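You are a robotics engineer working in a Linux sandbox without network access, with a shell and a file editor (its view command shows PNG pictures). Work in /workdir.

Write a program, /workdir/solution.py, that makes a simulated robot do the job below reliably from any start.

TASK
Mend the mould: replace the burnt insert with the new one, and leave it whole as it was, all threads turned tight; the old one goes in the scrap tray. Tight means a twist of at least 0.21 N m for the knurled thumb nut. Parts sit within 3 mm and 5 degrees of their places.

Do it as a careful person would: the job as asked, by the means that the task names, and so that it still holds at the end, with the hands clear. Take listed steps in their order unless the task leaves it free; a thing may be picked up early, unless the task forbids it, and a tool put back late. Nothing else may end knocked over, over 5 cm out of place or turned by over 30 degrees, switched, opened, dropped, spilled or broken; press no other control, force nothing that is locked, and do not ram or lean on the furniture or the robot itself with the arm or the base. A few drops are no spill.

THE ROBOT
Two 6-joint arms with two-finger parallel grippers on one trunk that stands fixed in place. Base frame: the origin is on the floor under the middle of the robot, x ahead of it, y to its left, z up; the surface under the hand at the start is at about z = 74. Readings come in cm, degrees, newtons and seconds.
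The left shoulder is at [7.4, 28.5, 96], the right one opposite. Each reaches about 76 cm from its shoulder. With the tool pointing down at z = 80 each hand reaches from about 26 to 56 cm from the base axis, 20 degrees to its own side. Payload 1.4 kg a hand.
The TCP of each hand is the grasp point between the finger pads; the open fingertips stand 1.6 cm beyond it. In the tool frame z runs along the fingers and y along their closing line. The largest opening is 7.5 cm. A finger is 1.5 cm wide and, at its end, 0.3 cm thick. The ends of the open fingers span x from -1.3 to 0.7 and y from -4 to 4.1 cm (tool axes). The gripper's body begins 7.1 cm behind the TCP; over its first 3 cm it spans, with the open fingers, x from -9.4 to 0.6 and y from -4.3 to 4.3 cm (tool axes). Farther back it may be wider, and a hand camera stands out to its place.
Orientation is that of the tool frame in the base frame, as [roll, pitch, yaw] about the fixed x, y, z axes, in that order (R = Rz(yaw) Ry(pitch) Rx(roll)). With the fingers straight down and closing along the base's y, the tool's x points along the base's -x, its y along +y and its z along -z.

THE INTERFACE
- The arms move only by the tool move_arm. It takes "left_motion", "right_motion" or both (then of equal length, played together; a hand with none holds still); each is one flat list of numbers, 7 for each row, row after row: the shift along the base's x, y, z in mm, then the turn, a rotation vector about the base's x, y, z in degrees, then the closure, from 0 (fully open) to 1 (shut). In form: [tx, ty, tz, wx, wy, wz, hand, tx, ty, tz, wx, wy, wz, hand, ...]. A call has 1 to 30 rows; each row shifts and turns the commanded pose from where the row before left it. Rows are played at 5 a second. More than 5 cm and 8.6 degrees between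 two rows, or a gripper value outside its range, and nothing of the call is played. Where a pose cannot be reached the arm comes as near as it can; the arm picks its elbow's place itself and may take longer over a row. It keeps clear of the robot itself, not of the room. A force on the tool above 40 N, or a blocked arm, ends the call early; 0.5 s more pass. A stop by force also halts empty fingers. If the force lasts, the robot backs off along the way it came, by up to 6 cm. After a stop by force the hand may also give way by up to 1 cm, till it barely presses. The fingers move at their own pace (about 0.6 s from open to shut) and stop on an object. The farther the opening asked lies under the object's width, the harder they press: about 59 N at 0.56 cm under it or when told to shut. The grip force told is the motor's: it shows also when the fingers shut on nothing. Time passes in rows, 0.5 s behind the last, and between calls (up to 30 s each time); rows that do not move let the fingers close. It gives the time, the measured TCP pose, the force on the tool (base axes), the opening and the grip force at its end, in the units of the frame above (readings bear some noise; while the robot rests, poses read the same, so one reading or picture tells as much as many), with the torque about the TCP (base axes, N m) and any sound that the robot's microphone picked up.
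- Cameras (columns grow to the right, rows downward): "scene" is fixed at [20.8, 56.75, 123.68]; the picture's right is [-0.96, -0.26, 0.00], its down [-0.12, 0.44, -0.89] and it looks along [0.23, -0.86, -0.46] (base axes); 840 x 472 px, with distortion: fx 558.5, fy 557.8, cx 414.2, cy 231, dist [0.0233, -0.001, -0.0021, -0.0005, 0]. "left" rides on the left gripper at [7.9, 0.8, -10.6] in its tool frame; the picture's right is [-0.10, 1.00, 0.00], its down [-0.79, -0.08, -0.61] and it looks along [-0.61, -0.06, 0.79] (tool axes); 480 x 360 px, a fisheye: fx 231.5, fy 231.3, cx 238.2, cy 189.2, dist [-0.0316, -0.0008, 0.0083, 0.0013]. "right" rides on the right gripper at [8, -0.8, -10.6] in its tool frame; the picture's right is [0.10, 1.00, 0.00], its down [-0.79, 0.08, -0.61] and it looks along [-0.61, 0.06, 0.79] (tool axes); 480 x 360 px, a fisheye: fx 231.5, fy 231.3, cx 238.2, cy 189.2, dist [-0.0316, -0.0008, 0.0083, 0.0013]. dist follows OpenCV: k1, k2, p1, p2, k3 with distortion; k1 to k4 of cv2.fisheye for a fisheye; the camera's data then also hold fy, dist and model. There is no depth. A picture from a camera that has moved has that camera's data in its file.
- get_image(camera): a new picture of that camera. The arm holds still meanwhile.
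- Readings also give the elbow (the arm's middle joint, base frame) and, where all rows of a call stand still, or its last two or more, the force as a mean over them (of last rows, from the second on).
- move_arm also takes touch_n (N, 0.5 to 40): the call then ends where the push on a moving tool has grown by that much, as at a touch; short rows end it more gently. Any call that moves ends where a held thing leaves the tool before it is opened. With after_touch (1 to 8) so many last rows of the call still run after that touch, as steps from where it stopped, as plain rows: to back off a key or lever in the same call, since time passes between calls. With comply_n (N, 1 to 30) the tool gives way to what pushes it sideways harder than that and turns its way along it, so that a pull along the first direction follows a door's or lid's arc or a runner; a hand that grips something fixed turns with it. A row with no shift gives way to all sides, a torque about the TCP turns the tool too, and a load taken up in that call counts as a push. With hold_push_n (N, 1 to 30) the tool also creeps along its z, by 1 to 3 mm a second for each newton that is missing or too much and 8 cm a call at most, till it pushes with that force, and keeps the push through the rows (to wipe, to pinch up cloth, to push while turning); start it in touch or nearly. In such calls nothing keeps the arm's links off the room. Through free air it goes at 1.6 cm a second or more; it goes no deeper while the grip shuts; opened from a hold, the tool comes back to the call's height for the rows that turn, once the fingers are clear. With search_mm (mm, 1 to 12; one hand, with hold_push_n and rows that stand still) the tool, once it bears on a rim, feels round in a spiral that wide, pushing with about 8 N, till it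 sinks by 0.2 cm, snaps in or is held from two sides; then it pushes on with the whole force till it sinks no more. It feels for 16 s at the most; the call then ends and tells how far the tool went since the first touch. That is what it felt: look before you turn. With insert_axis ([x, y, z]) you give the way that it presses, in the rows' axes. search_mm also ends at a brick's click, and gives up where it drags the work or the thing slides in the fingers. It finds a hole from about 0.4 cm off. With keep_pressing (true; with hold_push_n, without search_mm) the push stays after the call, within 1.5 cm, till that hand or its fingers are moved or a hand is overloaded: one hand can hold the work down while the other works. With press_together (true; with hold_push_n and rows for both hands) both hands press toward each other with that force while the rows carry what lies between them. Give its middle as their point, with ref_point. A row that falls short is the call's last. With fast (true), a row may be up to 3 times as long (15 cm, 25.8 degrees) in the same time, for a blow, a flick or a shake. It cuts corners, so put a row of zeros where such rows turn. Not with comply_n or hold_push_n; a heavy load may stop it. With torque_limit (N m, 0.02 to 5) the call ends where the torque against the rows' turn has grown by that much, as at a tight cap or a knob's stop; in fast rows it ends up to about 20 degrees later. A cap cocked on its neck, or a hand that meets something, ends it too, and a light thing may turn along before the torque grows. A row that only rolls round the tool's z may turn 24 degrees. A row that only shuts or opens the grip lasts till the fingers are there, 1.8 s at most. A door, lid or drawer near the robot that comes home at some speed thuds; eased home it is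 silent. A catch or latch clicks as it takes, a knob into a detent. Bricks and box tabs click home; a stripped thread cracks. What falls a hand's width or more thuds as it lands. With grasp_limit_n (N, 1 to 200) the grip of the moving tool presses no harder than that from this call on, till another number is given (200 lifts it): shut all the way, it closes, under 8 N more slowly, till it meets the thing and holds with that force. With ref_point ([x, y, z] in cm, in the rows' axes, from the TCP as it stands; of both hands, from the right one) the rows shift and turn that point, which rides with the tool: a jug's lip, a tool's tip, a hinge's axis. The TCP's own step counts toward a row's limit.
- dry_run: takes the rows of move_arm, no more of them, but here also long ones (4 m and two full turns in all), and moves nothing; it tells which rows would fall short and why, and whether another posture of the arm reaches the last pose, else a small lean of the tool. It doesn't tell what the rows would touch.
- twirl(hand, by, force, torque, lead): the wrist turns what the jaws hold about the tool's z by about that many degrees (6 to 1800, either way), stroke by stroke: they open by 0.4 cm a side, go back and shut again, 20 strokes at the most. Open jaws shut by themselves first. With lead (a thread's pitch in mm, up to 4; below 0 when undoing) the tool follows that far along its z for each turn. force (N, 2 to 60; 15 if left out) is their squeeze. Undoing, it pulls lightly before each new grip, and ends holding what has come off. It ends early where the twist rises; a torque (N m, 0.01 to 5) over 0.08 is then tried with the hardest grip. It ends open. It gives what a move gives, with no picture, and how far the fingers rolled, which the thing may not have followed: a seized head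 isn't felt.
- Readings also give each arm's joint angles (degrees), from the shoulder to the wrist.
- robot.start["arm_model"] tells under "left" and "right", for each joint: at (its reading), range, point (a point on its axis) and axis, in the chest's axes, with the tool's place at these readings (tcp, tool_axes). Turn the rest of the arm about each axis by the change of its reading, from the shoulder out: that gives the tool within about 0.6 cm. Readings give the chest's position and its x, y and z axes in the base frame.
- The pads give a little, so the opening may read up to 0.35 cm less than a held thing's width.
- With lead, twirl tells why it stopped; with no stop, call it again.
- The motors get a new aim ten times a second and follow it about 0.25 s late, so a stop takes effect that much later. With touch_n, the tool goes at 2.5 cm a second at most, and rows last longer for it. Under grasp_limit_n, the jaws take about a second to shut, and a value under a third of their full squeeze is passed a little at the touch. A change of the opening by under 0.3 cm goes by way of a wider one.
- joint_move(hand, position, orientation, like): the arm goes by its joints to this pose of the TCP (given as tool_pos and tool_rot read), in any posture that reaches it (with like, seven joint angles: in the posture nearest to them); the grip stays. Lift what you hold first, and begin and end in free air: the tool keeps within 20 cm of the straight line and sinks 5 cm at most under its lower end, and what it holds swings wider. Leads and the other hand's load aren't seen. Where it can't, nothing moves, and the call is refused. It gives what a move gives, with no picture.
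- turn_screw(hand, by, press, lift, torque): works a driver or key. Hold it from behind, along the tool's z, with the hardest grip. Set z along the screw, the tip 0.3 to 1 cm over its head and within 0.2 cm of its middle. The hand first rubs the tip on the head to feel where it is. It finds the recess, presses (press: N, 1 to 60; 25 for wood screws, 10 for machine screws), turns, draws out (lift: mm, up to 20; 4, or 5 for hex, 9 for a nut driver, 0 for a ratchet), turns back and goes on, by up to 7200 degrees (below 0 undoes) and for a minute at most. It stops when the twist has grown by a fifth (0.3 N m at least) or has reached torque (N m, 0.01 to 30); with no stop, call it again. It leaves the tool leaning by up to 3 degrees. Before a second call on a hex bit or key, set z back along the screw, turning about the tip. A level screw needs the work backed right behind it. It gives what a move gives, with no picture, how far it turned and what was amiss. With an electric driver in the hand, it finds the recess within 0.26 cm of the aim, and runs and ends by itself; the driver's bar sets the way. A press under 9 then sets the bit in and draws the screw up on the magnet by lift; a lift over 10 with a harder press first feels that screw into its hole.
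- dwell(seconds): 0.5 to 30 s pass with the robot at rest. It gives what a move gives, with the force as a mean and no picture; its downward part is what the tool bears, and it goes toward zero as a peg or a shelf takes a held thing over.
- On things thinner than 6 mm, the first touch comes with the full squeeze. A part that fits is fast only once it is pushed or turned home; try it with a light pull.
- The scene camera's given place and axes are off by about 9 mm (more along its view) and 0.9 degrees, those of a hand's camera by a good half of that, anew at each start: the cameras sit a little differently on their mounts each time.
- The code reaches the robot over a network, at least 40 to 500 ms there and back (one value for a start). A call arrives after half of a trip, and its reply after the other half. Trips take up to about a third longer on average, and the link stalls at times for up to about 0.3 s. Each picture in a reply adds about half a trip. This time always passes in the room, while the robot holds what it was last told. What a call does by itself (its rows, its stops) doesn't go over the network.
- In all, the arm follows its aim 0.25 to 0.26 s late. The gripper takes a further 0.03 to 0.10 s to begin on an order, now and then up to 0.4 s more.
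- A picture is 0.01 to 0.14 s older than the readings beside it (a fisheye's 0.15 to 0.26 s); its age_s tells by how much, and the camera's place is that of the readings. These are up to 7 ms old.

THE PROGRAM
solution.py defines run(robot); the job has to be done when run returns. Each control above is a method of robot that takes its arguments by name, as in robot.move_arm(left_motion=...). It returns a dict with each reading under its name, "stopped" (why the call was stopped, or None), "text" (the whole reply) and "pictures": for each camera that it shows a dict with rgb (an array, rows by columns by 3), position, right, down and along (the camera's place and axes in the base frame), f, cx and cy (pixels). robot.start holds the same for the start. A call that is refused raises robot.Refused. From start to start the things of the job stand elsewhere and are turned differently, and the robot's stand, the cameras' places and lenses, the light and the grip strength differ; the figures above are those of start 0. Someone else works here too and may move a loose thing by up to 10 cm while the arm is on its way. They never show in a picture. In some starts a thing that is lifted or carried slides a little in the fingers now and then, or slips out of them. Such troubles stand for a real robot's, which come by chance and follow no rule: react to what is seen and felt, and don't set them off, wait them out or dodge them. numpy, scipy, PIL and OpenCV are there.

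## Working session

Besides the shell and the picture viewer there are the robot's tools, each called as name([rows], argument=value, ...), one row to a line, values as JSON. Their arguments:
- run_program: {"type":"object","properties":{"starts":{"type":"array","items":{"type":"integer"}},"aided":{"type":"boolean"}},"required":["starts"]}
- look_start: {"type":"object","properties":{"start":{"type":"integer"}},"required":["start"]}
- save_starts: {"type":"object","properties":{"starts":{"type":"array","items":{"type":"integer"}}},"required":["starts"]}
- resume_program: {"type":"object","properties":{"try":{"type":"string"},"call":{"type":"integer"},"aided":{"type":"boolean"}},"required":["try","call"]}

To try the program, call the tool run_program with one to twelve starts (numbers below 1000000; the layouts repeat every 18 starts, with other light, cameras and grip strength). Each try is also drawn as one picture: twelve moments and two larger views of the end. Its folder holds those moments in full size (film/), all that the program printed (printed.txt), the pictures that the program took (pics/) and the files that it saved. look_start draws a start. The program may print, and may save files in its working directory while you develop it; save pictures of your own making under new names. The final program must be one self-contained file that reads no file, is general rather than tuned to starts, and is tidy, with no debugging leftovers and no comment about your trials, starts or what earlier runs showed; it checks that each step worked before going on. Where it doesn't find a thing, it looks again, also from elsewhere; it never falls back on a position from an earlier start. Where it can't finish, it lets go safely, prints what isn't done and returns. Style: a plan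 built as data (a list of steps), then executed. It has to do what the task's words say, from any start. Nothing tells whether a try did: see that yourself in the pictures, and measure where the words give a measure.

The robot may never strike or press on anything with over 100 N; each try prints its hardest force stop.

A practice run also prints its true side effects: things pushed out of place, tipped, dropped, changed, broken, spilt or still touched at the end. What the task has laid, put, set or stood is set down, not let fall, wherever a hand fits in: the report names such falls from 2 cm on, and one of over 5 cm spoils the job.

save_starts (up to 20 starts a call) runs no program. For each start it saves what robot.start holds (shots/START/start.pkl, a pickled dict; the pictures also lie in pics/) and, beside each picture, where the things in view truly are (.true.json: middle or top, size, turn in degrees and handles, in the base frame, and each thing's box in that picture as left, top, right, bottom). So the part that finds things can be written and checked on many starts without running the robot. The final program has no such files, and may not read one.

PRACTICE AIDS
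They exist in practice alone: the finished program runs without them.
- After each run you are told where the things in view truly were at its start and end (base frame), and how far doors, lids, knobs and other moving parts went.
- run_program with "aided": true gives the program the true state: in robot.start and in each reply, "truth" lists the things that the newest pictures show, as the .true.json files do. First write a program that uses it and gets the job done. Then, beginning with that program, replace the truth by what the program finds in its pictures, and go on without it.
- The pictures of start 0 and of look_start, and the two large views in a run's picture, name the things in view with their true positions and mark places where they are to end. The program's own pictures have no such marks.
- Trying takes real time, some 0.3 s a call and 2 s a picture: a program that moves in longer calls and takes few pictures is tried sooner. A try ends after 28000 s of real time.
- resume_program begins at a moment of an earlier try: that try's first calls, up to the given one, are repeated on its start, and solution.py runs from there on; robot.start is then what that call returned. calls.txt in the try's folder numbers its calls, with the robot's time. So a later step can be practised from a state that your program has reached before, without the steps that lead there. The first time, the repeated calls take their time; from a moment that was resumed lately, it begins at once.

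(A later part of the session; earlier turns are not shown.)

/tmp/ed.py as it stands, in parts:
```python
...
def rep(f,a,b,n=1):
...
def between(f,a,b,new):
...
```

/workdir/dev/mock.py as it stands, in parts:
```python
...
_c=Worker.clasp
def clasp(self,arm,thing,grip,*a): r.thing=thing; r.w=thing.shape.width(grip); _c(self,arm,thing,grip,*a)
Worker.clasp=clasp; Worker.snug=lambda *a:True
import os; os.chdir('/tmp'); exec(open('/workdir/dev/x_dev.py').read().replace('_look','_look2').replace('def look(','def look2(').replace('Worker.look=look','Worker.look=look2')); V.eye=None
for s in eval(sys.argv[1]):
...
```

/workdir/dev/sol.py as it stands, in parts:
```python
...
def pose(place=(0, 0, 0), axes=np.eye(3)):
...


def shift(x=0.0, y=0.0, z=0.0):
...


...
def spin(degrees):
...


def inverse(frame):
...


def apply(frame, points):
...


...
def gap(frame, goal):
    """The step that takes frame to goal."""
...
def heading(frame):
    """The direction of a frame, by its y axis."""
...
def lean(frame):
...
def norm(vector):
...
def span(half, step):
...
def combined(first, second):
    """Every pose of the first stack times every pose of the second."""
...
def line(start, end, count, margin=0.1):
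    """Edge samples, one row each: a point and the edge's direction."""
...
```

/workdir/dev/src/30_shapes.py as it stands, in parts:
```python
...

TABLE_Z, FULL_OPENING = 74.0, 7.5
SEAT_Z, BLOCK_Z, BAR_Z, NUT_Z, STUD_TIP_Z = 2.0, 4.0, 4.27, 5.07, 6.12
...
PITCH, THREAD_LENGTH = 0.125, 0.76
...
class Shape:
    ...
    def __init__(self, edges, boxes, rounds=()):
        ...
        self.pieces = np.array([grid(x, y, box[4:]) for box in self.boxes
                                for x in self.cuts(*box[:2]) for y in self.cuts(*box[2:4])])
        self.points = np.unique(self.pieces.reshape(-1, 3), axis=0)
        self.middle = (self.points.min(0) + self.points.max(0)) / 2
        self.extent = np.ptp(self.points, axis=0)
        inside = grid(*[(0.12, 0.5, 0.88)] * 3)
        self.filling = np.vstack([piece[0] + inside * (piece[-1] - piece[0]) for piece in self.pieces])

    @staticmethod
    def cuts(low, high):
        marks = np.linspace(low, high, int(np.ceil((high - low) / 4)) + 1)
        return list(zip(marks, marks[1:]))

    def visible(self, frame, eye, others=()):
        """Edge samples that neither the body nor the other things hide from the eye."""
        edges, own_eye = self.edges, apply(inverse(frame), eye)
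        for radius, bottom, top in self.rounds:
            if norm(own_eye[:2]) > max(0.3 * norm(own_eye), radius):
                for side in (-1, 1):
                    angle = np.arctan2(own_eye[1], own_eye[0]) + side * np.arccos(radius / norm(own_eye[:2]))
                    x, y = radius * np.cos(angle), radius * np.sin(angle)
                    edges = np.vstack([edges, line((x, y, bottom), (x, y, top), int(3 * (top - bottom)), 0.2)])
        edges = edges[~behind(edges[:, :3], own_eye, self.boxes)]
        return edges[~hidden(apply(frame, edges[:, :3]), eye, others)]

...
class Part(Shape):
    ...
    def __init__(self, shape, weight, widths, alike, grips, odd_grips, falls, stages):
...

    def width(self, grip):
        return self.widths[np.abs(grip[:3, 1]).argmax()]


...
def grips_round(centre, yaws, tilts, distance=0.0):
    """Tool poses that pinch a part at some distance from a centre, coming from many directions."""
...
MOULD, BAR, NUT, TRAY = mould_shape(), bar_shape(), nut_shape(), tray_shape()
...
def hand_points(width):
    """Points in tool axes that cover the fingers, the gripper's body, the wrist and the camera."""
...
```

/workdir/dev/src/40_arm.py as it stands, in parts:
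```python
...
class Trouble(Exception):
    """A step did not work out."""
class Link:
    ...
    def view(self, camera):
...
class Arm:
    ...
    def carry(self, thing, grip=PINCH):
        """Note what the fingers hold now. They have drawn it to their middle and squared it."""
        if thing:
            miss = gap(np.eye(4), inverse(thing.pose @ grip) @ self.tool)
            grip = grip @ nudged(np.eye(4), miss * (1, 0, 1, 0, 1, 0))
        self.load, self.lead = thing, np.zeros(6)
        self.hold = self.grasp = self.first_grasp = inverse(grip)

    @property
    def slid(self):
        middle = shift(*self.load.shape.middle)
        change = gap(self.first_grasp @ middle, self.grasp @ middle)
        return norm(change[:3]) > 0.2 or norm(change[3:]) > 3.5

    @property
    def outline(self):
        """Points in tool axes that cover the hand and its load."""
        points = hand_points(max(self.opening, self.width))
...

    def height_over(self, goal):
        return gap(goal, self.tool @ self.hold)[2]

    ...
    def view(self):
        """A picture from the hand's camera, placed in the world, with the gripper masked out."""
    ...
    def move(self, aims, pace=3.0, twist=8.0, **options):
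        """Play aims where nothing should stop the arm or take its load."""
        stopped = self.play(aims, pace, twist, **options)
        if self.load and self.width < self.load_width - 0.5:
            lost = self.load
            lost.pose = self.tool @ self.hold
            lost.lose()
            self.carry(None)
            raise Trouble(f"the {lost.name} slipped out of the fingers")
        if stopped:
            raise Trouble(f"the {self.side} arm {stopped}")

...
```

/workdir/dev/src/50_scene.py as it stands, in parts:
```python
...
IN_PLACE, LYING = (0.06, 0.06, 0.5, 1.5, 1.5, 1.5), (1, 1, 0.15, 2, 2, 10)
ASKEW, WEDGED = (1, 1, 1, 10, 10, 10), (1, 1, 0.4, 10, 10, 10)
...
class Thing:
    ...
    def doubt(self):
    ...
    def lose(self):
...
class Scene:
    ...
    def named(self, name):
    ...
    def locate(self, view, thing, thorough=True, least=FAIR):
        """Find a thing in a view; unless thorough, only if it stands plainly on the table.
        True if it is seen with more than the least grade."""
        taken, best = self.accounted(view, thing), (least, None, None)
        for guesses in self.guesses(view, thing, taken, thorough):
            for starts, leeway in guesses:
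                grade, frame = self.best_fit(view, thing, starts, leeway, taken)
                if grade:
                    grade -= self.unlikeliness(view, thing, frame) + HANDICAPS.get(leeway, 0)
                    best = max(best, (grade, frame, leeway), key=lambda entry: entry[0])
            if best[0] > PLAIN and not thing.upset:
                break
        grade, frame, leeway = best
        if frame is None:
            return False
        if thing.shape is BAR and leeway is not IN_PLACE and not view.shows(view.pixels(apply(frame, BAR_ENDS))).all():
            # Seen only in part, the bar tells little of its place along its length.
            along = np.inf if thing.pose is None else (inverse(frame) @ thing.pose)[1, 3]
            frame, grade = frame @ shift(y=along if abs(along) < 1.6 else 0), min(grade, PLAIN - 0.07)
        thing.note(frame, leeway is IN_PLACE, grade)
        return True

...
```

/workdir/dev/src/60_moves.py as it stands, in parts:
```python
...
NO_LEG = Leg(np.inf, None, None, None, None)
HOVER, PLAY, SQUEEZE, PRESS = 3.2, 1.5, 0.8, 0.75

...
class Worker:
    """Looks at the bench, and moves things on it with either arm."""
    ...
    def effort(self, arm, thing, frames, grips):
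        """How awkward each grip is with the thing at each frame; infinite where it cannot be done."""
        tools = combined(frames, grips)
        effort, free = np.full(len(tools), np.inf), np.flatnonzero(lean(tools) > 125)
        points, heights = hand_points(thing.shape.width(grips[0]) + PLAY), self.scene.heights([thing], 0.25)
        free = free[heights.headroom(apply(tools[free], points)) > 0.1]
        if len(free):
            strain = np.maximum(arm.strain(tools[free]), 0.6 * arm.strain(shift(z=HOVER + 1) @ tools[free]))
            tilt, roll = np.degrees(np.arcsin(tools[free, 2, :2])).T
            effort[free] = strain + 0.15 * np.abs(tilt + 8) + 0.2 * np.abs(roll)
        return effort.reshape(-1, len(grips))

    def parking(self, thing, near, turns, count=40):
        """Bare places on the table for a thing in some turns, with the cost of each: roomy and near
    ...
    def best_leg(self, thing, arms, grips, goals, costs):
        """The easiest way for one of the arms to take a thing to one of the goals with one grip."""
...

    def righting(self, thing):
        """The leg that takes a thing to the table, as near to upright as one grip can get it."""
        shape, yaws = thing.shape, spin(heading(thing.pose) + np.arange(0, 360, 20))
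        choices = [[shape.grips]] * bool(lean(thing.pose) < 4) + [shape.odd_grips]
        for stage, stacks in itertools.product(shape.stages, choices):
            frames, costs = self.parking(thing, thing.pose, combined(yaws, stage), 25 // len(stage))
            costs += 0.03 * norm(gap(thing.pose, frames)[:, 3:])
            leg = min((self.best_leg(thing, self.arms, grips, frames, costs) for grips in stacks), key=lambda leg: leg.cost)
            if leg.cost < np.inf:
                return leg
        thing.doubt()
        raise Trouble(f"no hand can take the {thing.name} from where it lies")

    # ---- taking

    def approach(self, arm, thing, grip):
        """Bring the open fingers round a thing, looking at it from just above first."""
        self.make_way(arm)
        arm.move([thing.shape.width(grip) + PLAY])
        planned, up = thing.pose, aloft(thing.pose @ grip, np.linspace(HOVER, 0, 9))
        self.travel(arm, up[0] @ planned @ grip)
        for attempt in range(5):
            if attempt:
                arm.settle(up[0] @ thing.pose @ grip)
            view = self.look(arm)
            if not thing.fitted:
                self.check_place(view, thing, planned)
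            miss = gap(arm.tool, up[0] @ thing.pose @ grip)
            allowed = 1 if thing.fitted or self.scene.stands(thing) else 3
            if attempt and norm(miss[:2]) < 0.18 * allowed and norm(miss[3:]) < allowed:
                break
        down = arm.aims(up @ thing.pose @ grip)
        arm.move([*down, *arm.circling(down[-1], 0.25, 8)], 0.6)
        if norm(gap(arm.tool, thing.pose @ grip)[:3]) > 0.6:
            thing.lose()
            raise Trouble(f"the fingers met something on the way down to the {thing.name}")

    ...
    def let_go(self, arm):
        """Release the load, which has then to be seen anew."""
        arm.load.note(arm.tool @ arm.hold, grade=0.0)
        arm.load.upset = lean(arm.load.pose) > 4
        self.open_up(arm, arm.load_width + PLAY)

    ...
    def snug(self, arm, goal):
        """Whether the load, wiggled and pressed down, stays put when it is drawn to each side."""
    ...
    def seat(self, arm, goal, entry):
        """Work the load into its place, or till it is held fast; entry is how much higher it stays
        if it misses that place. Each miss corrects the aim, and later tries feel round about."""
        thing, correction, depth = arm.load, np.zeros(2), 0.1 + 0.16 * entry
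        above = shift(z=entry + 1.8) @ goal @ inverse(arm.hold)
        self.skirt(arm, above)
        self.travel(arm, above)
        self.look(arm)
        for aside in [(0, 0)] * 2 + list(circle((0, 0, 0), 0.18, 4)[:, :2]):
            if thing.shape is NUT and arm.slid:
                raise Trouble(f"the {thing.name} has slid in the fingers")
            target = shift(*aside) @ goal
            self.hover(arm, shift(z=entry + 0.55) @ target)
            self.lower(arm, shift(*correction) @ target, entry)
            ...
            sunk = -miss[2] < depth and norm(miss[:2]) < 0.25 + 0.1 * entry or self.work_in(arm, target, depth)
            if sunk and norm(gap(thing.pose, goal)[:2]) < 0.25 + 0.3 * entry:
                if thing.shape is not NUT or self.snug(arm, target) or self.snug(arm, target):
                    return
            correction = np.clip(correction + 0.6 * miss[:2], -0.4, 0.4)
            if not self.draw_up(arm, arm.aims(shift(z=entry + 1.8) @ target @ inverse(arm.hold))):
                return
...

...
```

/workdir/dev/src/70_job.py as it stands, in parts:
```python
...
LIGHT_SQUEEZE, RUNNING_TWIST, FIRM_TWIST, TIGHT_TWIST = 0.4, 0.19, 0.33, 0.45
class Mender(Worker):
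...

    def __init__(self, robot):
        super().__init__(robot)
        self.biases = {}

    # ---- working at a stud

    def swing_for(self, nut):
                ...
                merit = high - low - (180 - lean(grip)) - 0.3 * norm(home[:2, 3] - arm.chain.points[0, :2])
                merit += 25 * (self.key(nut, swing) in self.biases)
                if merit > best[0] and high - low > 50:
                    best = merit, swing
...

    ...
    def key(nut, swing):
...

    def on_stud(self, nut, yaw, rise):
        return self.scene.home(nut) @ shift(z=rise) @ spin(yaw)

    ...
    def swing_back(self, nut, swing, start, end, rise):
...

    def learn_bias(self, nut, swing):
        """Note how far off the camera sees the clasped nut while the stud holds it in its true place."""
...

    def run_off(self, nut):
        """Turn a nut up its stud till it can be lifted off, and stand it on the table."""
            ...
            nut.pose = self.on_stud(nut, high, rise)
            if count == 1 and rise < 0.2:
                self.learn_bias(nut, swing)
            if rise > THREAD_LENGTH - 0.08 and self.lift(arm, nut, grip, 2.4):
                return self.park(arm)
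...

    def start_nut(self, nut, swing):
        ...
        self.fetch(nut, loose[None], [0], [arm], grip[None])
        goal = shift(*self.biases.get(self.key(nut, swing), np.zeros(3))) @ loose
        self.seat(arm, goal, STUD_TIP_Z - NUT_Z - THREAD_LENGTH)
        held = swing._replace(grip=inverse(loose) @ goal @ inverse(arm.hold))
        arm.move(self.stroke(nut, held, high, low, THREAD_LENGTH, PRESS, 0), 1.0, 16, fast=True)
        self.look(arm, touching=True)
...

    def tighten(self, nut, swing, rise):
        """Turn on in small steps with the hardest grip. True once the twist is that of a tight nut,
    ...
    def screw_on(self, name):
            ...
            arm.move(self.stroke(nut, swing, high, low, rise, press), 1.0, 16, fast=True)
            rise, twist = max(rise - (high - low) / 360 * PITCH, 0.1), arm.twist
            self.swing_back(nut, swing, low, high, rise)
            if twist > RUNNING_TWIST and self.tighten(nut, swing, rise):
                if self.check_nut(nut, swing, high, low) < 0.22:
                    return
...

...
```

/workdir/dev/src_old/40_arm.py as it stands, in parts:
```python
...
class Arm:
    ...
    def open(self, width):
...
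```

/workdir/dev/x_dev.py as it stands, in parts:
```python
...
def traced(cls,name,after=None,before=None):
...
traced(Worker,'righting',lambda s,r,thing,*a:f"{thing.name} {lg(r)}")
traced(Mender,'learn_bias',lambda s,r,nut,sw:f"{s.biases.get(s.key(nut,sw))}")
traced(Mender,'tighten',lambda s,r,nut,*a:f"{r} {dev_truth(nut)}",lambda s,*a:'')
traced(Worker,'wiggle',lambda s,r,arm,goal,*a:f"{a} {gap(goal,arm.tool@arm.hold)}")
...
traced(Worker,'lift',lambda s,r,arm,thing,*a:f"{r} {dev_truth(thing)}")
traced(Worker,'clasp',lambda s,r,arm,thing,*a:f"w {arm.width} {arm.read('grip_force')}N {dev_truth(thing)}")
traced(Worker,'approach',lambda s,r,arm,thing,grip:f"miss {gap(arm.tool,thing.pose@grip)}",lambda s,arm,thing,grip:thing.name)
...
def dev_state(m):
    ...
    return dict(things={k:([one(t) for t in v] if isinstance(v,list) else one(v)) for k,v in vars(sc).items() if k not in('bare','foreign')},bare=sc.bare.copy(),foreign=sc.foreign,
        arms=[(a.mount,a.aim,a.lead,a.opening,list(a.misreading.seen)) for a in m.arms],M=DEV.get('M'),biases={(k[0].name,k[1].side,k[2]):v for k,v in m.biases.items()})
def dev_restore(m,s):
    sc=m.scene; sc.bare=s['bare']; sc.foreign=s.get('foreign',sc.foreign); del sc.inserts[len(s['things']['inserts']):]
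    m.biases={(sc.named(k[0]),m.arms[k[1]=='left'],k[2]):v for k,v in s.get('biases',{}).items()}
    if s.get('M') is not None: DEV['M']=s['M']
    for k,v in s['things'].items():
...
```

```bash
cd /workdir/dev; cp -r src /tmp/src_026; cat > /tmp/e.py <<'EOF'
from ed import *
f='src/70_job.py'
between(f,"    def __init__(self, robot):\n        super()","    # ---- working at a stud","")
rep(f,"                merit += 25 * (self.key(nut, swing) in self.biases)\n","")
between(f,"    @staticmethod\n    def key(","    def on_stud(","")
between(f,"    def learn_bias(","    def run_off(","")
rep(f,"""            if count == 1 and rise < 0.2:
                self.learn_bias(nut, swing)
""","")
rep(f,"""        goal = shift(*self.biases.get(self.key(nut, swing), np.zeros(3))) @ loose
        self.seat(arm, goal, STUD_TIP_Z - NUT_Z - THREAD_LENGTH)
        held = swing._replace(grip=inverse(loose) @ goal @ inverse(arm.hold))
""","""        self.seat(arm, loose, STUD_TIP_Z - NUT_Z - THREAD_LENGTH)
        held = swing._replace(grip=inverse(arm.hold))
""")
rep(f,"""            rise, twist = max(rise - (high - low) / 360 * PITCH, 0.1), arm.twist
            self.swing_back(nut, swing, low, high, rise)
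            if twist > RUNNING_TWIST and self.tighten(nut, swing, rise):
""","""            rise -= (high - low) / 360 * PITCH
            rise, down = max(rise, 0), rise < 0 or arm.twist > RUNNING_TWIST
            self.swing_back(nut, swing, low, high, max(rise, 0.1))
            if down and self.tighten(nut, swing, max(rise, 0.1)):
""")
f='src/60_moves.py'
rep(f,"""            if sunk and norm(gap(thing.pose, goal)[:2]) < 0.25 + 0.3 * entry:
                if thing.shape is not NUT or self.snug(arm, target) or self.snug(arm, target):
                    return
""","""            if norm(gap(thing.pose, goal)[:2]) < 0.35 + 0.25 * entry:
                if self.snug(arm, target) or self.snug(arm, target) if thing.shape is NUT else sunk:
                    return
""")
rep(f,"arm.load_width + PLAY","arm.width + PLAY")
between(f,"    def righting(self, thing):","    # ---- taking",'''    def righting(self, thing):
        """The leg that takes a thing to the table, as near to upright as one grip can get it. If it
        lies too near something for any proper grip, it is pinched anyhow and moved into the open."""
        shape, yaws = thing.shape, spin(heading(thing.pose) + np.arange(0, 360, 20))
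        proper = [[shape.grips]] * bool(lean(thing.pose) < 4) + [shape.odd_grips]
        as_it_lies = pose(axes=(spin(-heading(thing.pose)) @ thing.pose)[None, :3, :3])
        for stage, stacks in [*itertools.product(shape.stages, proper), (as_it_lies, shape.pinches(thing.pose))]:
            frames, costs = self.parking(thing, thing.pose, combined(yaws, stage), 25 // len(stage))
            costs += 0.03 * norm(gap(thing.pose, frames)[:, 3:])
            legs = [self.best_leg(thing, self.arms, grips, frames, costs) for grips in stacks]
            if min(leg.cost for leg in legs) < np.inf:
                return min(legs, key=lambda leg: leg.cost)
        thing.doubt()
        raise Trouble(f"no hand can take the {thing.name} from where it lies")

''')
between(f,"    def clasp(self","    @staticmethod\n    def draw_up",'''    @staticmethod
    def clasp(arm, thing, grip, squeeze=SQUEEZE):
        least, most = thing.shape.widths_in(grip)
        arm.move([least - squeeze])
        if not least - 0.38 < arm.width < most + 0.28:
            thing.lose()
            raise Trouble(f"the fingers did not close on the {thing.name}")

''')
rep(f,"hand_points(thing.shape.width(grips[0]) + PLAY)","hand_points(thing.shape.opening(grips[0]))")
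rep(f,"arm.move([thing.shape.width(grip) + PLAY])","arm.move([thing.shape.opening(grip)])")
rep(f,"HOVER, PLAY, SQUEEZE, PRESS = 3.2, 1.5, 0.8, 0.75","HOVER, SQUEEZE, PRESS = 3.2, 0.8, 0.75")
f='src/30_shapes.py'
rep(f,"TABLE_Z, FULL_OPENING = 74.0, 7.5","TABLE_Z, FULL_OPENING, PLAY = 74.0, 7.5, 1.5")
rep(f,'''    def width(self, grip):
        return self.widths[np.abs(grip[:3, 1]).argmax()]
''','''    def widths_in(self, grip):
        """The least and the most that the jaws may find; a body taken askew turns between them."""
        closing = np.abs(grip[:3, 1])
        if closing.max() > 0.995:
            return (self.widths[closing.argmax()],) * 2
        return min(self.widths), np.ptp(self.edges[:, :3] @ grip[:3, 1])

    def opening(self, grip):
        least, most = self.widths_in(grip)
        return most + (PLAY if least == most else PLAY / 2)

    def pinches(self, frame):
        """Grips from above on the body's middle as it lies at frame: a stack for each closing line."""
        x, y, z = apply(frame, self.middle)
        stacks = [inverse(frame) @ grips_round((x, y, max(z, TABLE_Z + 1.1)), [yaw], span(30, 10) + 10)
                  for yaw in heading(frame) + np.arange(0, 360, 15)]
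        return [grips for grips in stacks if self.opening(grips[0]) < FULL_OPENING]
''')
f='src/40_arm.py'
between(f,"    @property\n    def load_width","    def height_over","")
rep(f,"self.width < self.load_width - 0.5","self.width < self.opening + 0.3")
f='src/50_scene.py'
rep(f,"""        if thing.shape is BAR and leeway is not IN_PLACE and""","""        if leeway in (LYING, ASKEW):
            sunk, ray = TABLE_Z - apply(frame, thing.shape.points)[:, 2].min(), view.eye[:3, 3] - frame[:3, 3]
            frame = shift(*ray * max(sunk, 0) / max(ray[2], 1)) @ frame
        if thing.shape is BAR and leeway is not IN_PLACE and""")
f='x_dev.py'
rep(f,"""traced(Mender,'learn_bias',lambda s,r,nut,sw:f"{s.biases.get(s.key(nut,sw))}")\n""","")
rep(f,",biases={(k[0].name,k[1].side,k[2]):v for k,v in m.biases.items()}","")
rep(f,"    m.biases={(sc.named(k[0]),m.arms[k[1]=='left'],k[2]):v for k,v in s.get('biases',{}).items()}\n","")
rep(f,"traced(Worker,'clasp',lambda s,r,arm,thing,*a:","Worker.clasp=(lambda f:lambda s,*a:f(*a))(Worker.clasp)\ntraced(Worker,'clasp',lambda s,r,arm,thing,*a:")
rep('mock.py',"r.w=thing.shape.width(grip); _c(self,arm,thing,grip,*a)","r.w=thing.shape.widths_in(grip)[1]; _c(arm,thing,grip,*a)")
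rep('mock.py',"Worker.clasp=clasp;","Worker.clasp=staticmethod(lambda *a:clasp(None,*a));")
EOF
PYTHONPATH=.:$PYTHONPATH python3 /tmp/e.py; grep -n "shape.width\b\|load_width\|\.width(" src/*.py x_slip.py; sed -n '/def screw_on/,/def withdraw/p' src/70_job.py
```

```text
    def screw_on(self, name):
        nut = self.scene.named(name)
        self.find(nut)
        arm, grip, low, high = swing = self.swing_for(nut)
        if nut.fitted:
            rise = self.reach_for(nut, swing, high, low)
        else:
            self.start_nut(nut, swing)
            rise = THREAD_LENGTH
        for _ in range(int(10 * 360 / (high - low))):
            self.clasp(arm, nut, grip, LIGHT_SQUEEZE)
            press = PRESS if rise > THREAD_LENGTH - 0.2 else 0.1
            arm.move(self.stroke(nut, swing, high, low, rise, press), 1.0, 16, fast=True)
            rise -= (high - low) / 360 * PITCH
            rise, down = max(rise, 0), rise < 0 or arm.twist > RUNNING_TWIST
            self.swing_back(nut, swing, low, high, max(rise, 0.1))
            if down and self.tighten(nut, swing, max(rise, 0.1)):
                if self.check_nut(nut, swing, high, low) < 0.22:
                    return
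                self.run_off(nut)
                raise Trouble(f"the {nut.name} jammed on its way down")
        raise Trouble(f"the {nut.name} does not get tight")

    def withdraw(self):
```

```bash
cd /workdir/dev && ls && wc -l src/*.py && cat build.py
```

```text
__pycache__
build.py
cfg.json
dry.py
ed.py
f1.py
f2.py
f3.py
fing.pkl
g1.py
h1.py
h2.py
h3.py
h4.py
hn.py
hv.py
j1.py
k1.pkl
k1.py
k2.py
kin.py
lib0.py
m1.py
m2.py
mock.py
ov.py
sag.py
sh.py
sheet.py
slips.py
sol.py
src
src_old
src_old2
st.py
t1.py
t2.py
t3.py
t7.py
t8.py
truthpath.py
tv.sh
v1.py
v2.py
v3.py
v4.py
v5.py
v6.py
v7.py
vis0.py
x1.py
x2.py
x3.py
x4.py
x5.py
x9.py
x_common.py
x_dev.py
x_drop.py
x_dry.py
x_nut.py
x_slip.py
   113 src/10_geometry.py
   243 src/20_vision.py
   239 src/30_shapes.py
   319 src/40_arm.py
   391 src/50_scene.py
   465 src/60_moves.py
   261 src/70_job.py
  2031 total
import glob,sys,os
D=os.path.dirname(os.path.abspath(__file__))
def source(): return '\n\n'.join(open(f).read().strip('\n')+'\n' for f in sorted(glob.glob(D+'/src/*.py')))
if __name__=='__main__':
    s=source(); open(D+'/sol.py','w').write(s)
    for f in sys.argv[1:]: s+='\n\n'+open(f).read()
    open(D+'/../solution.py','w').write(s)
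```

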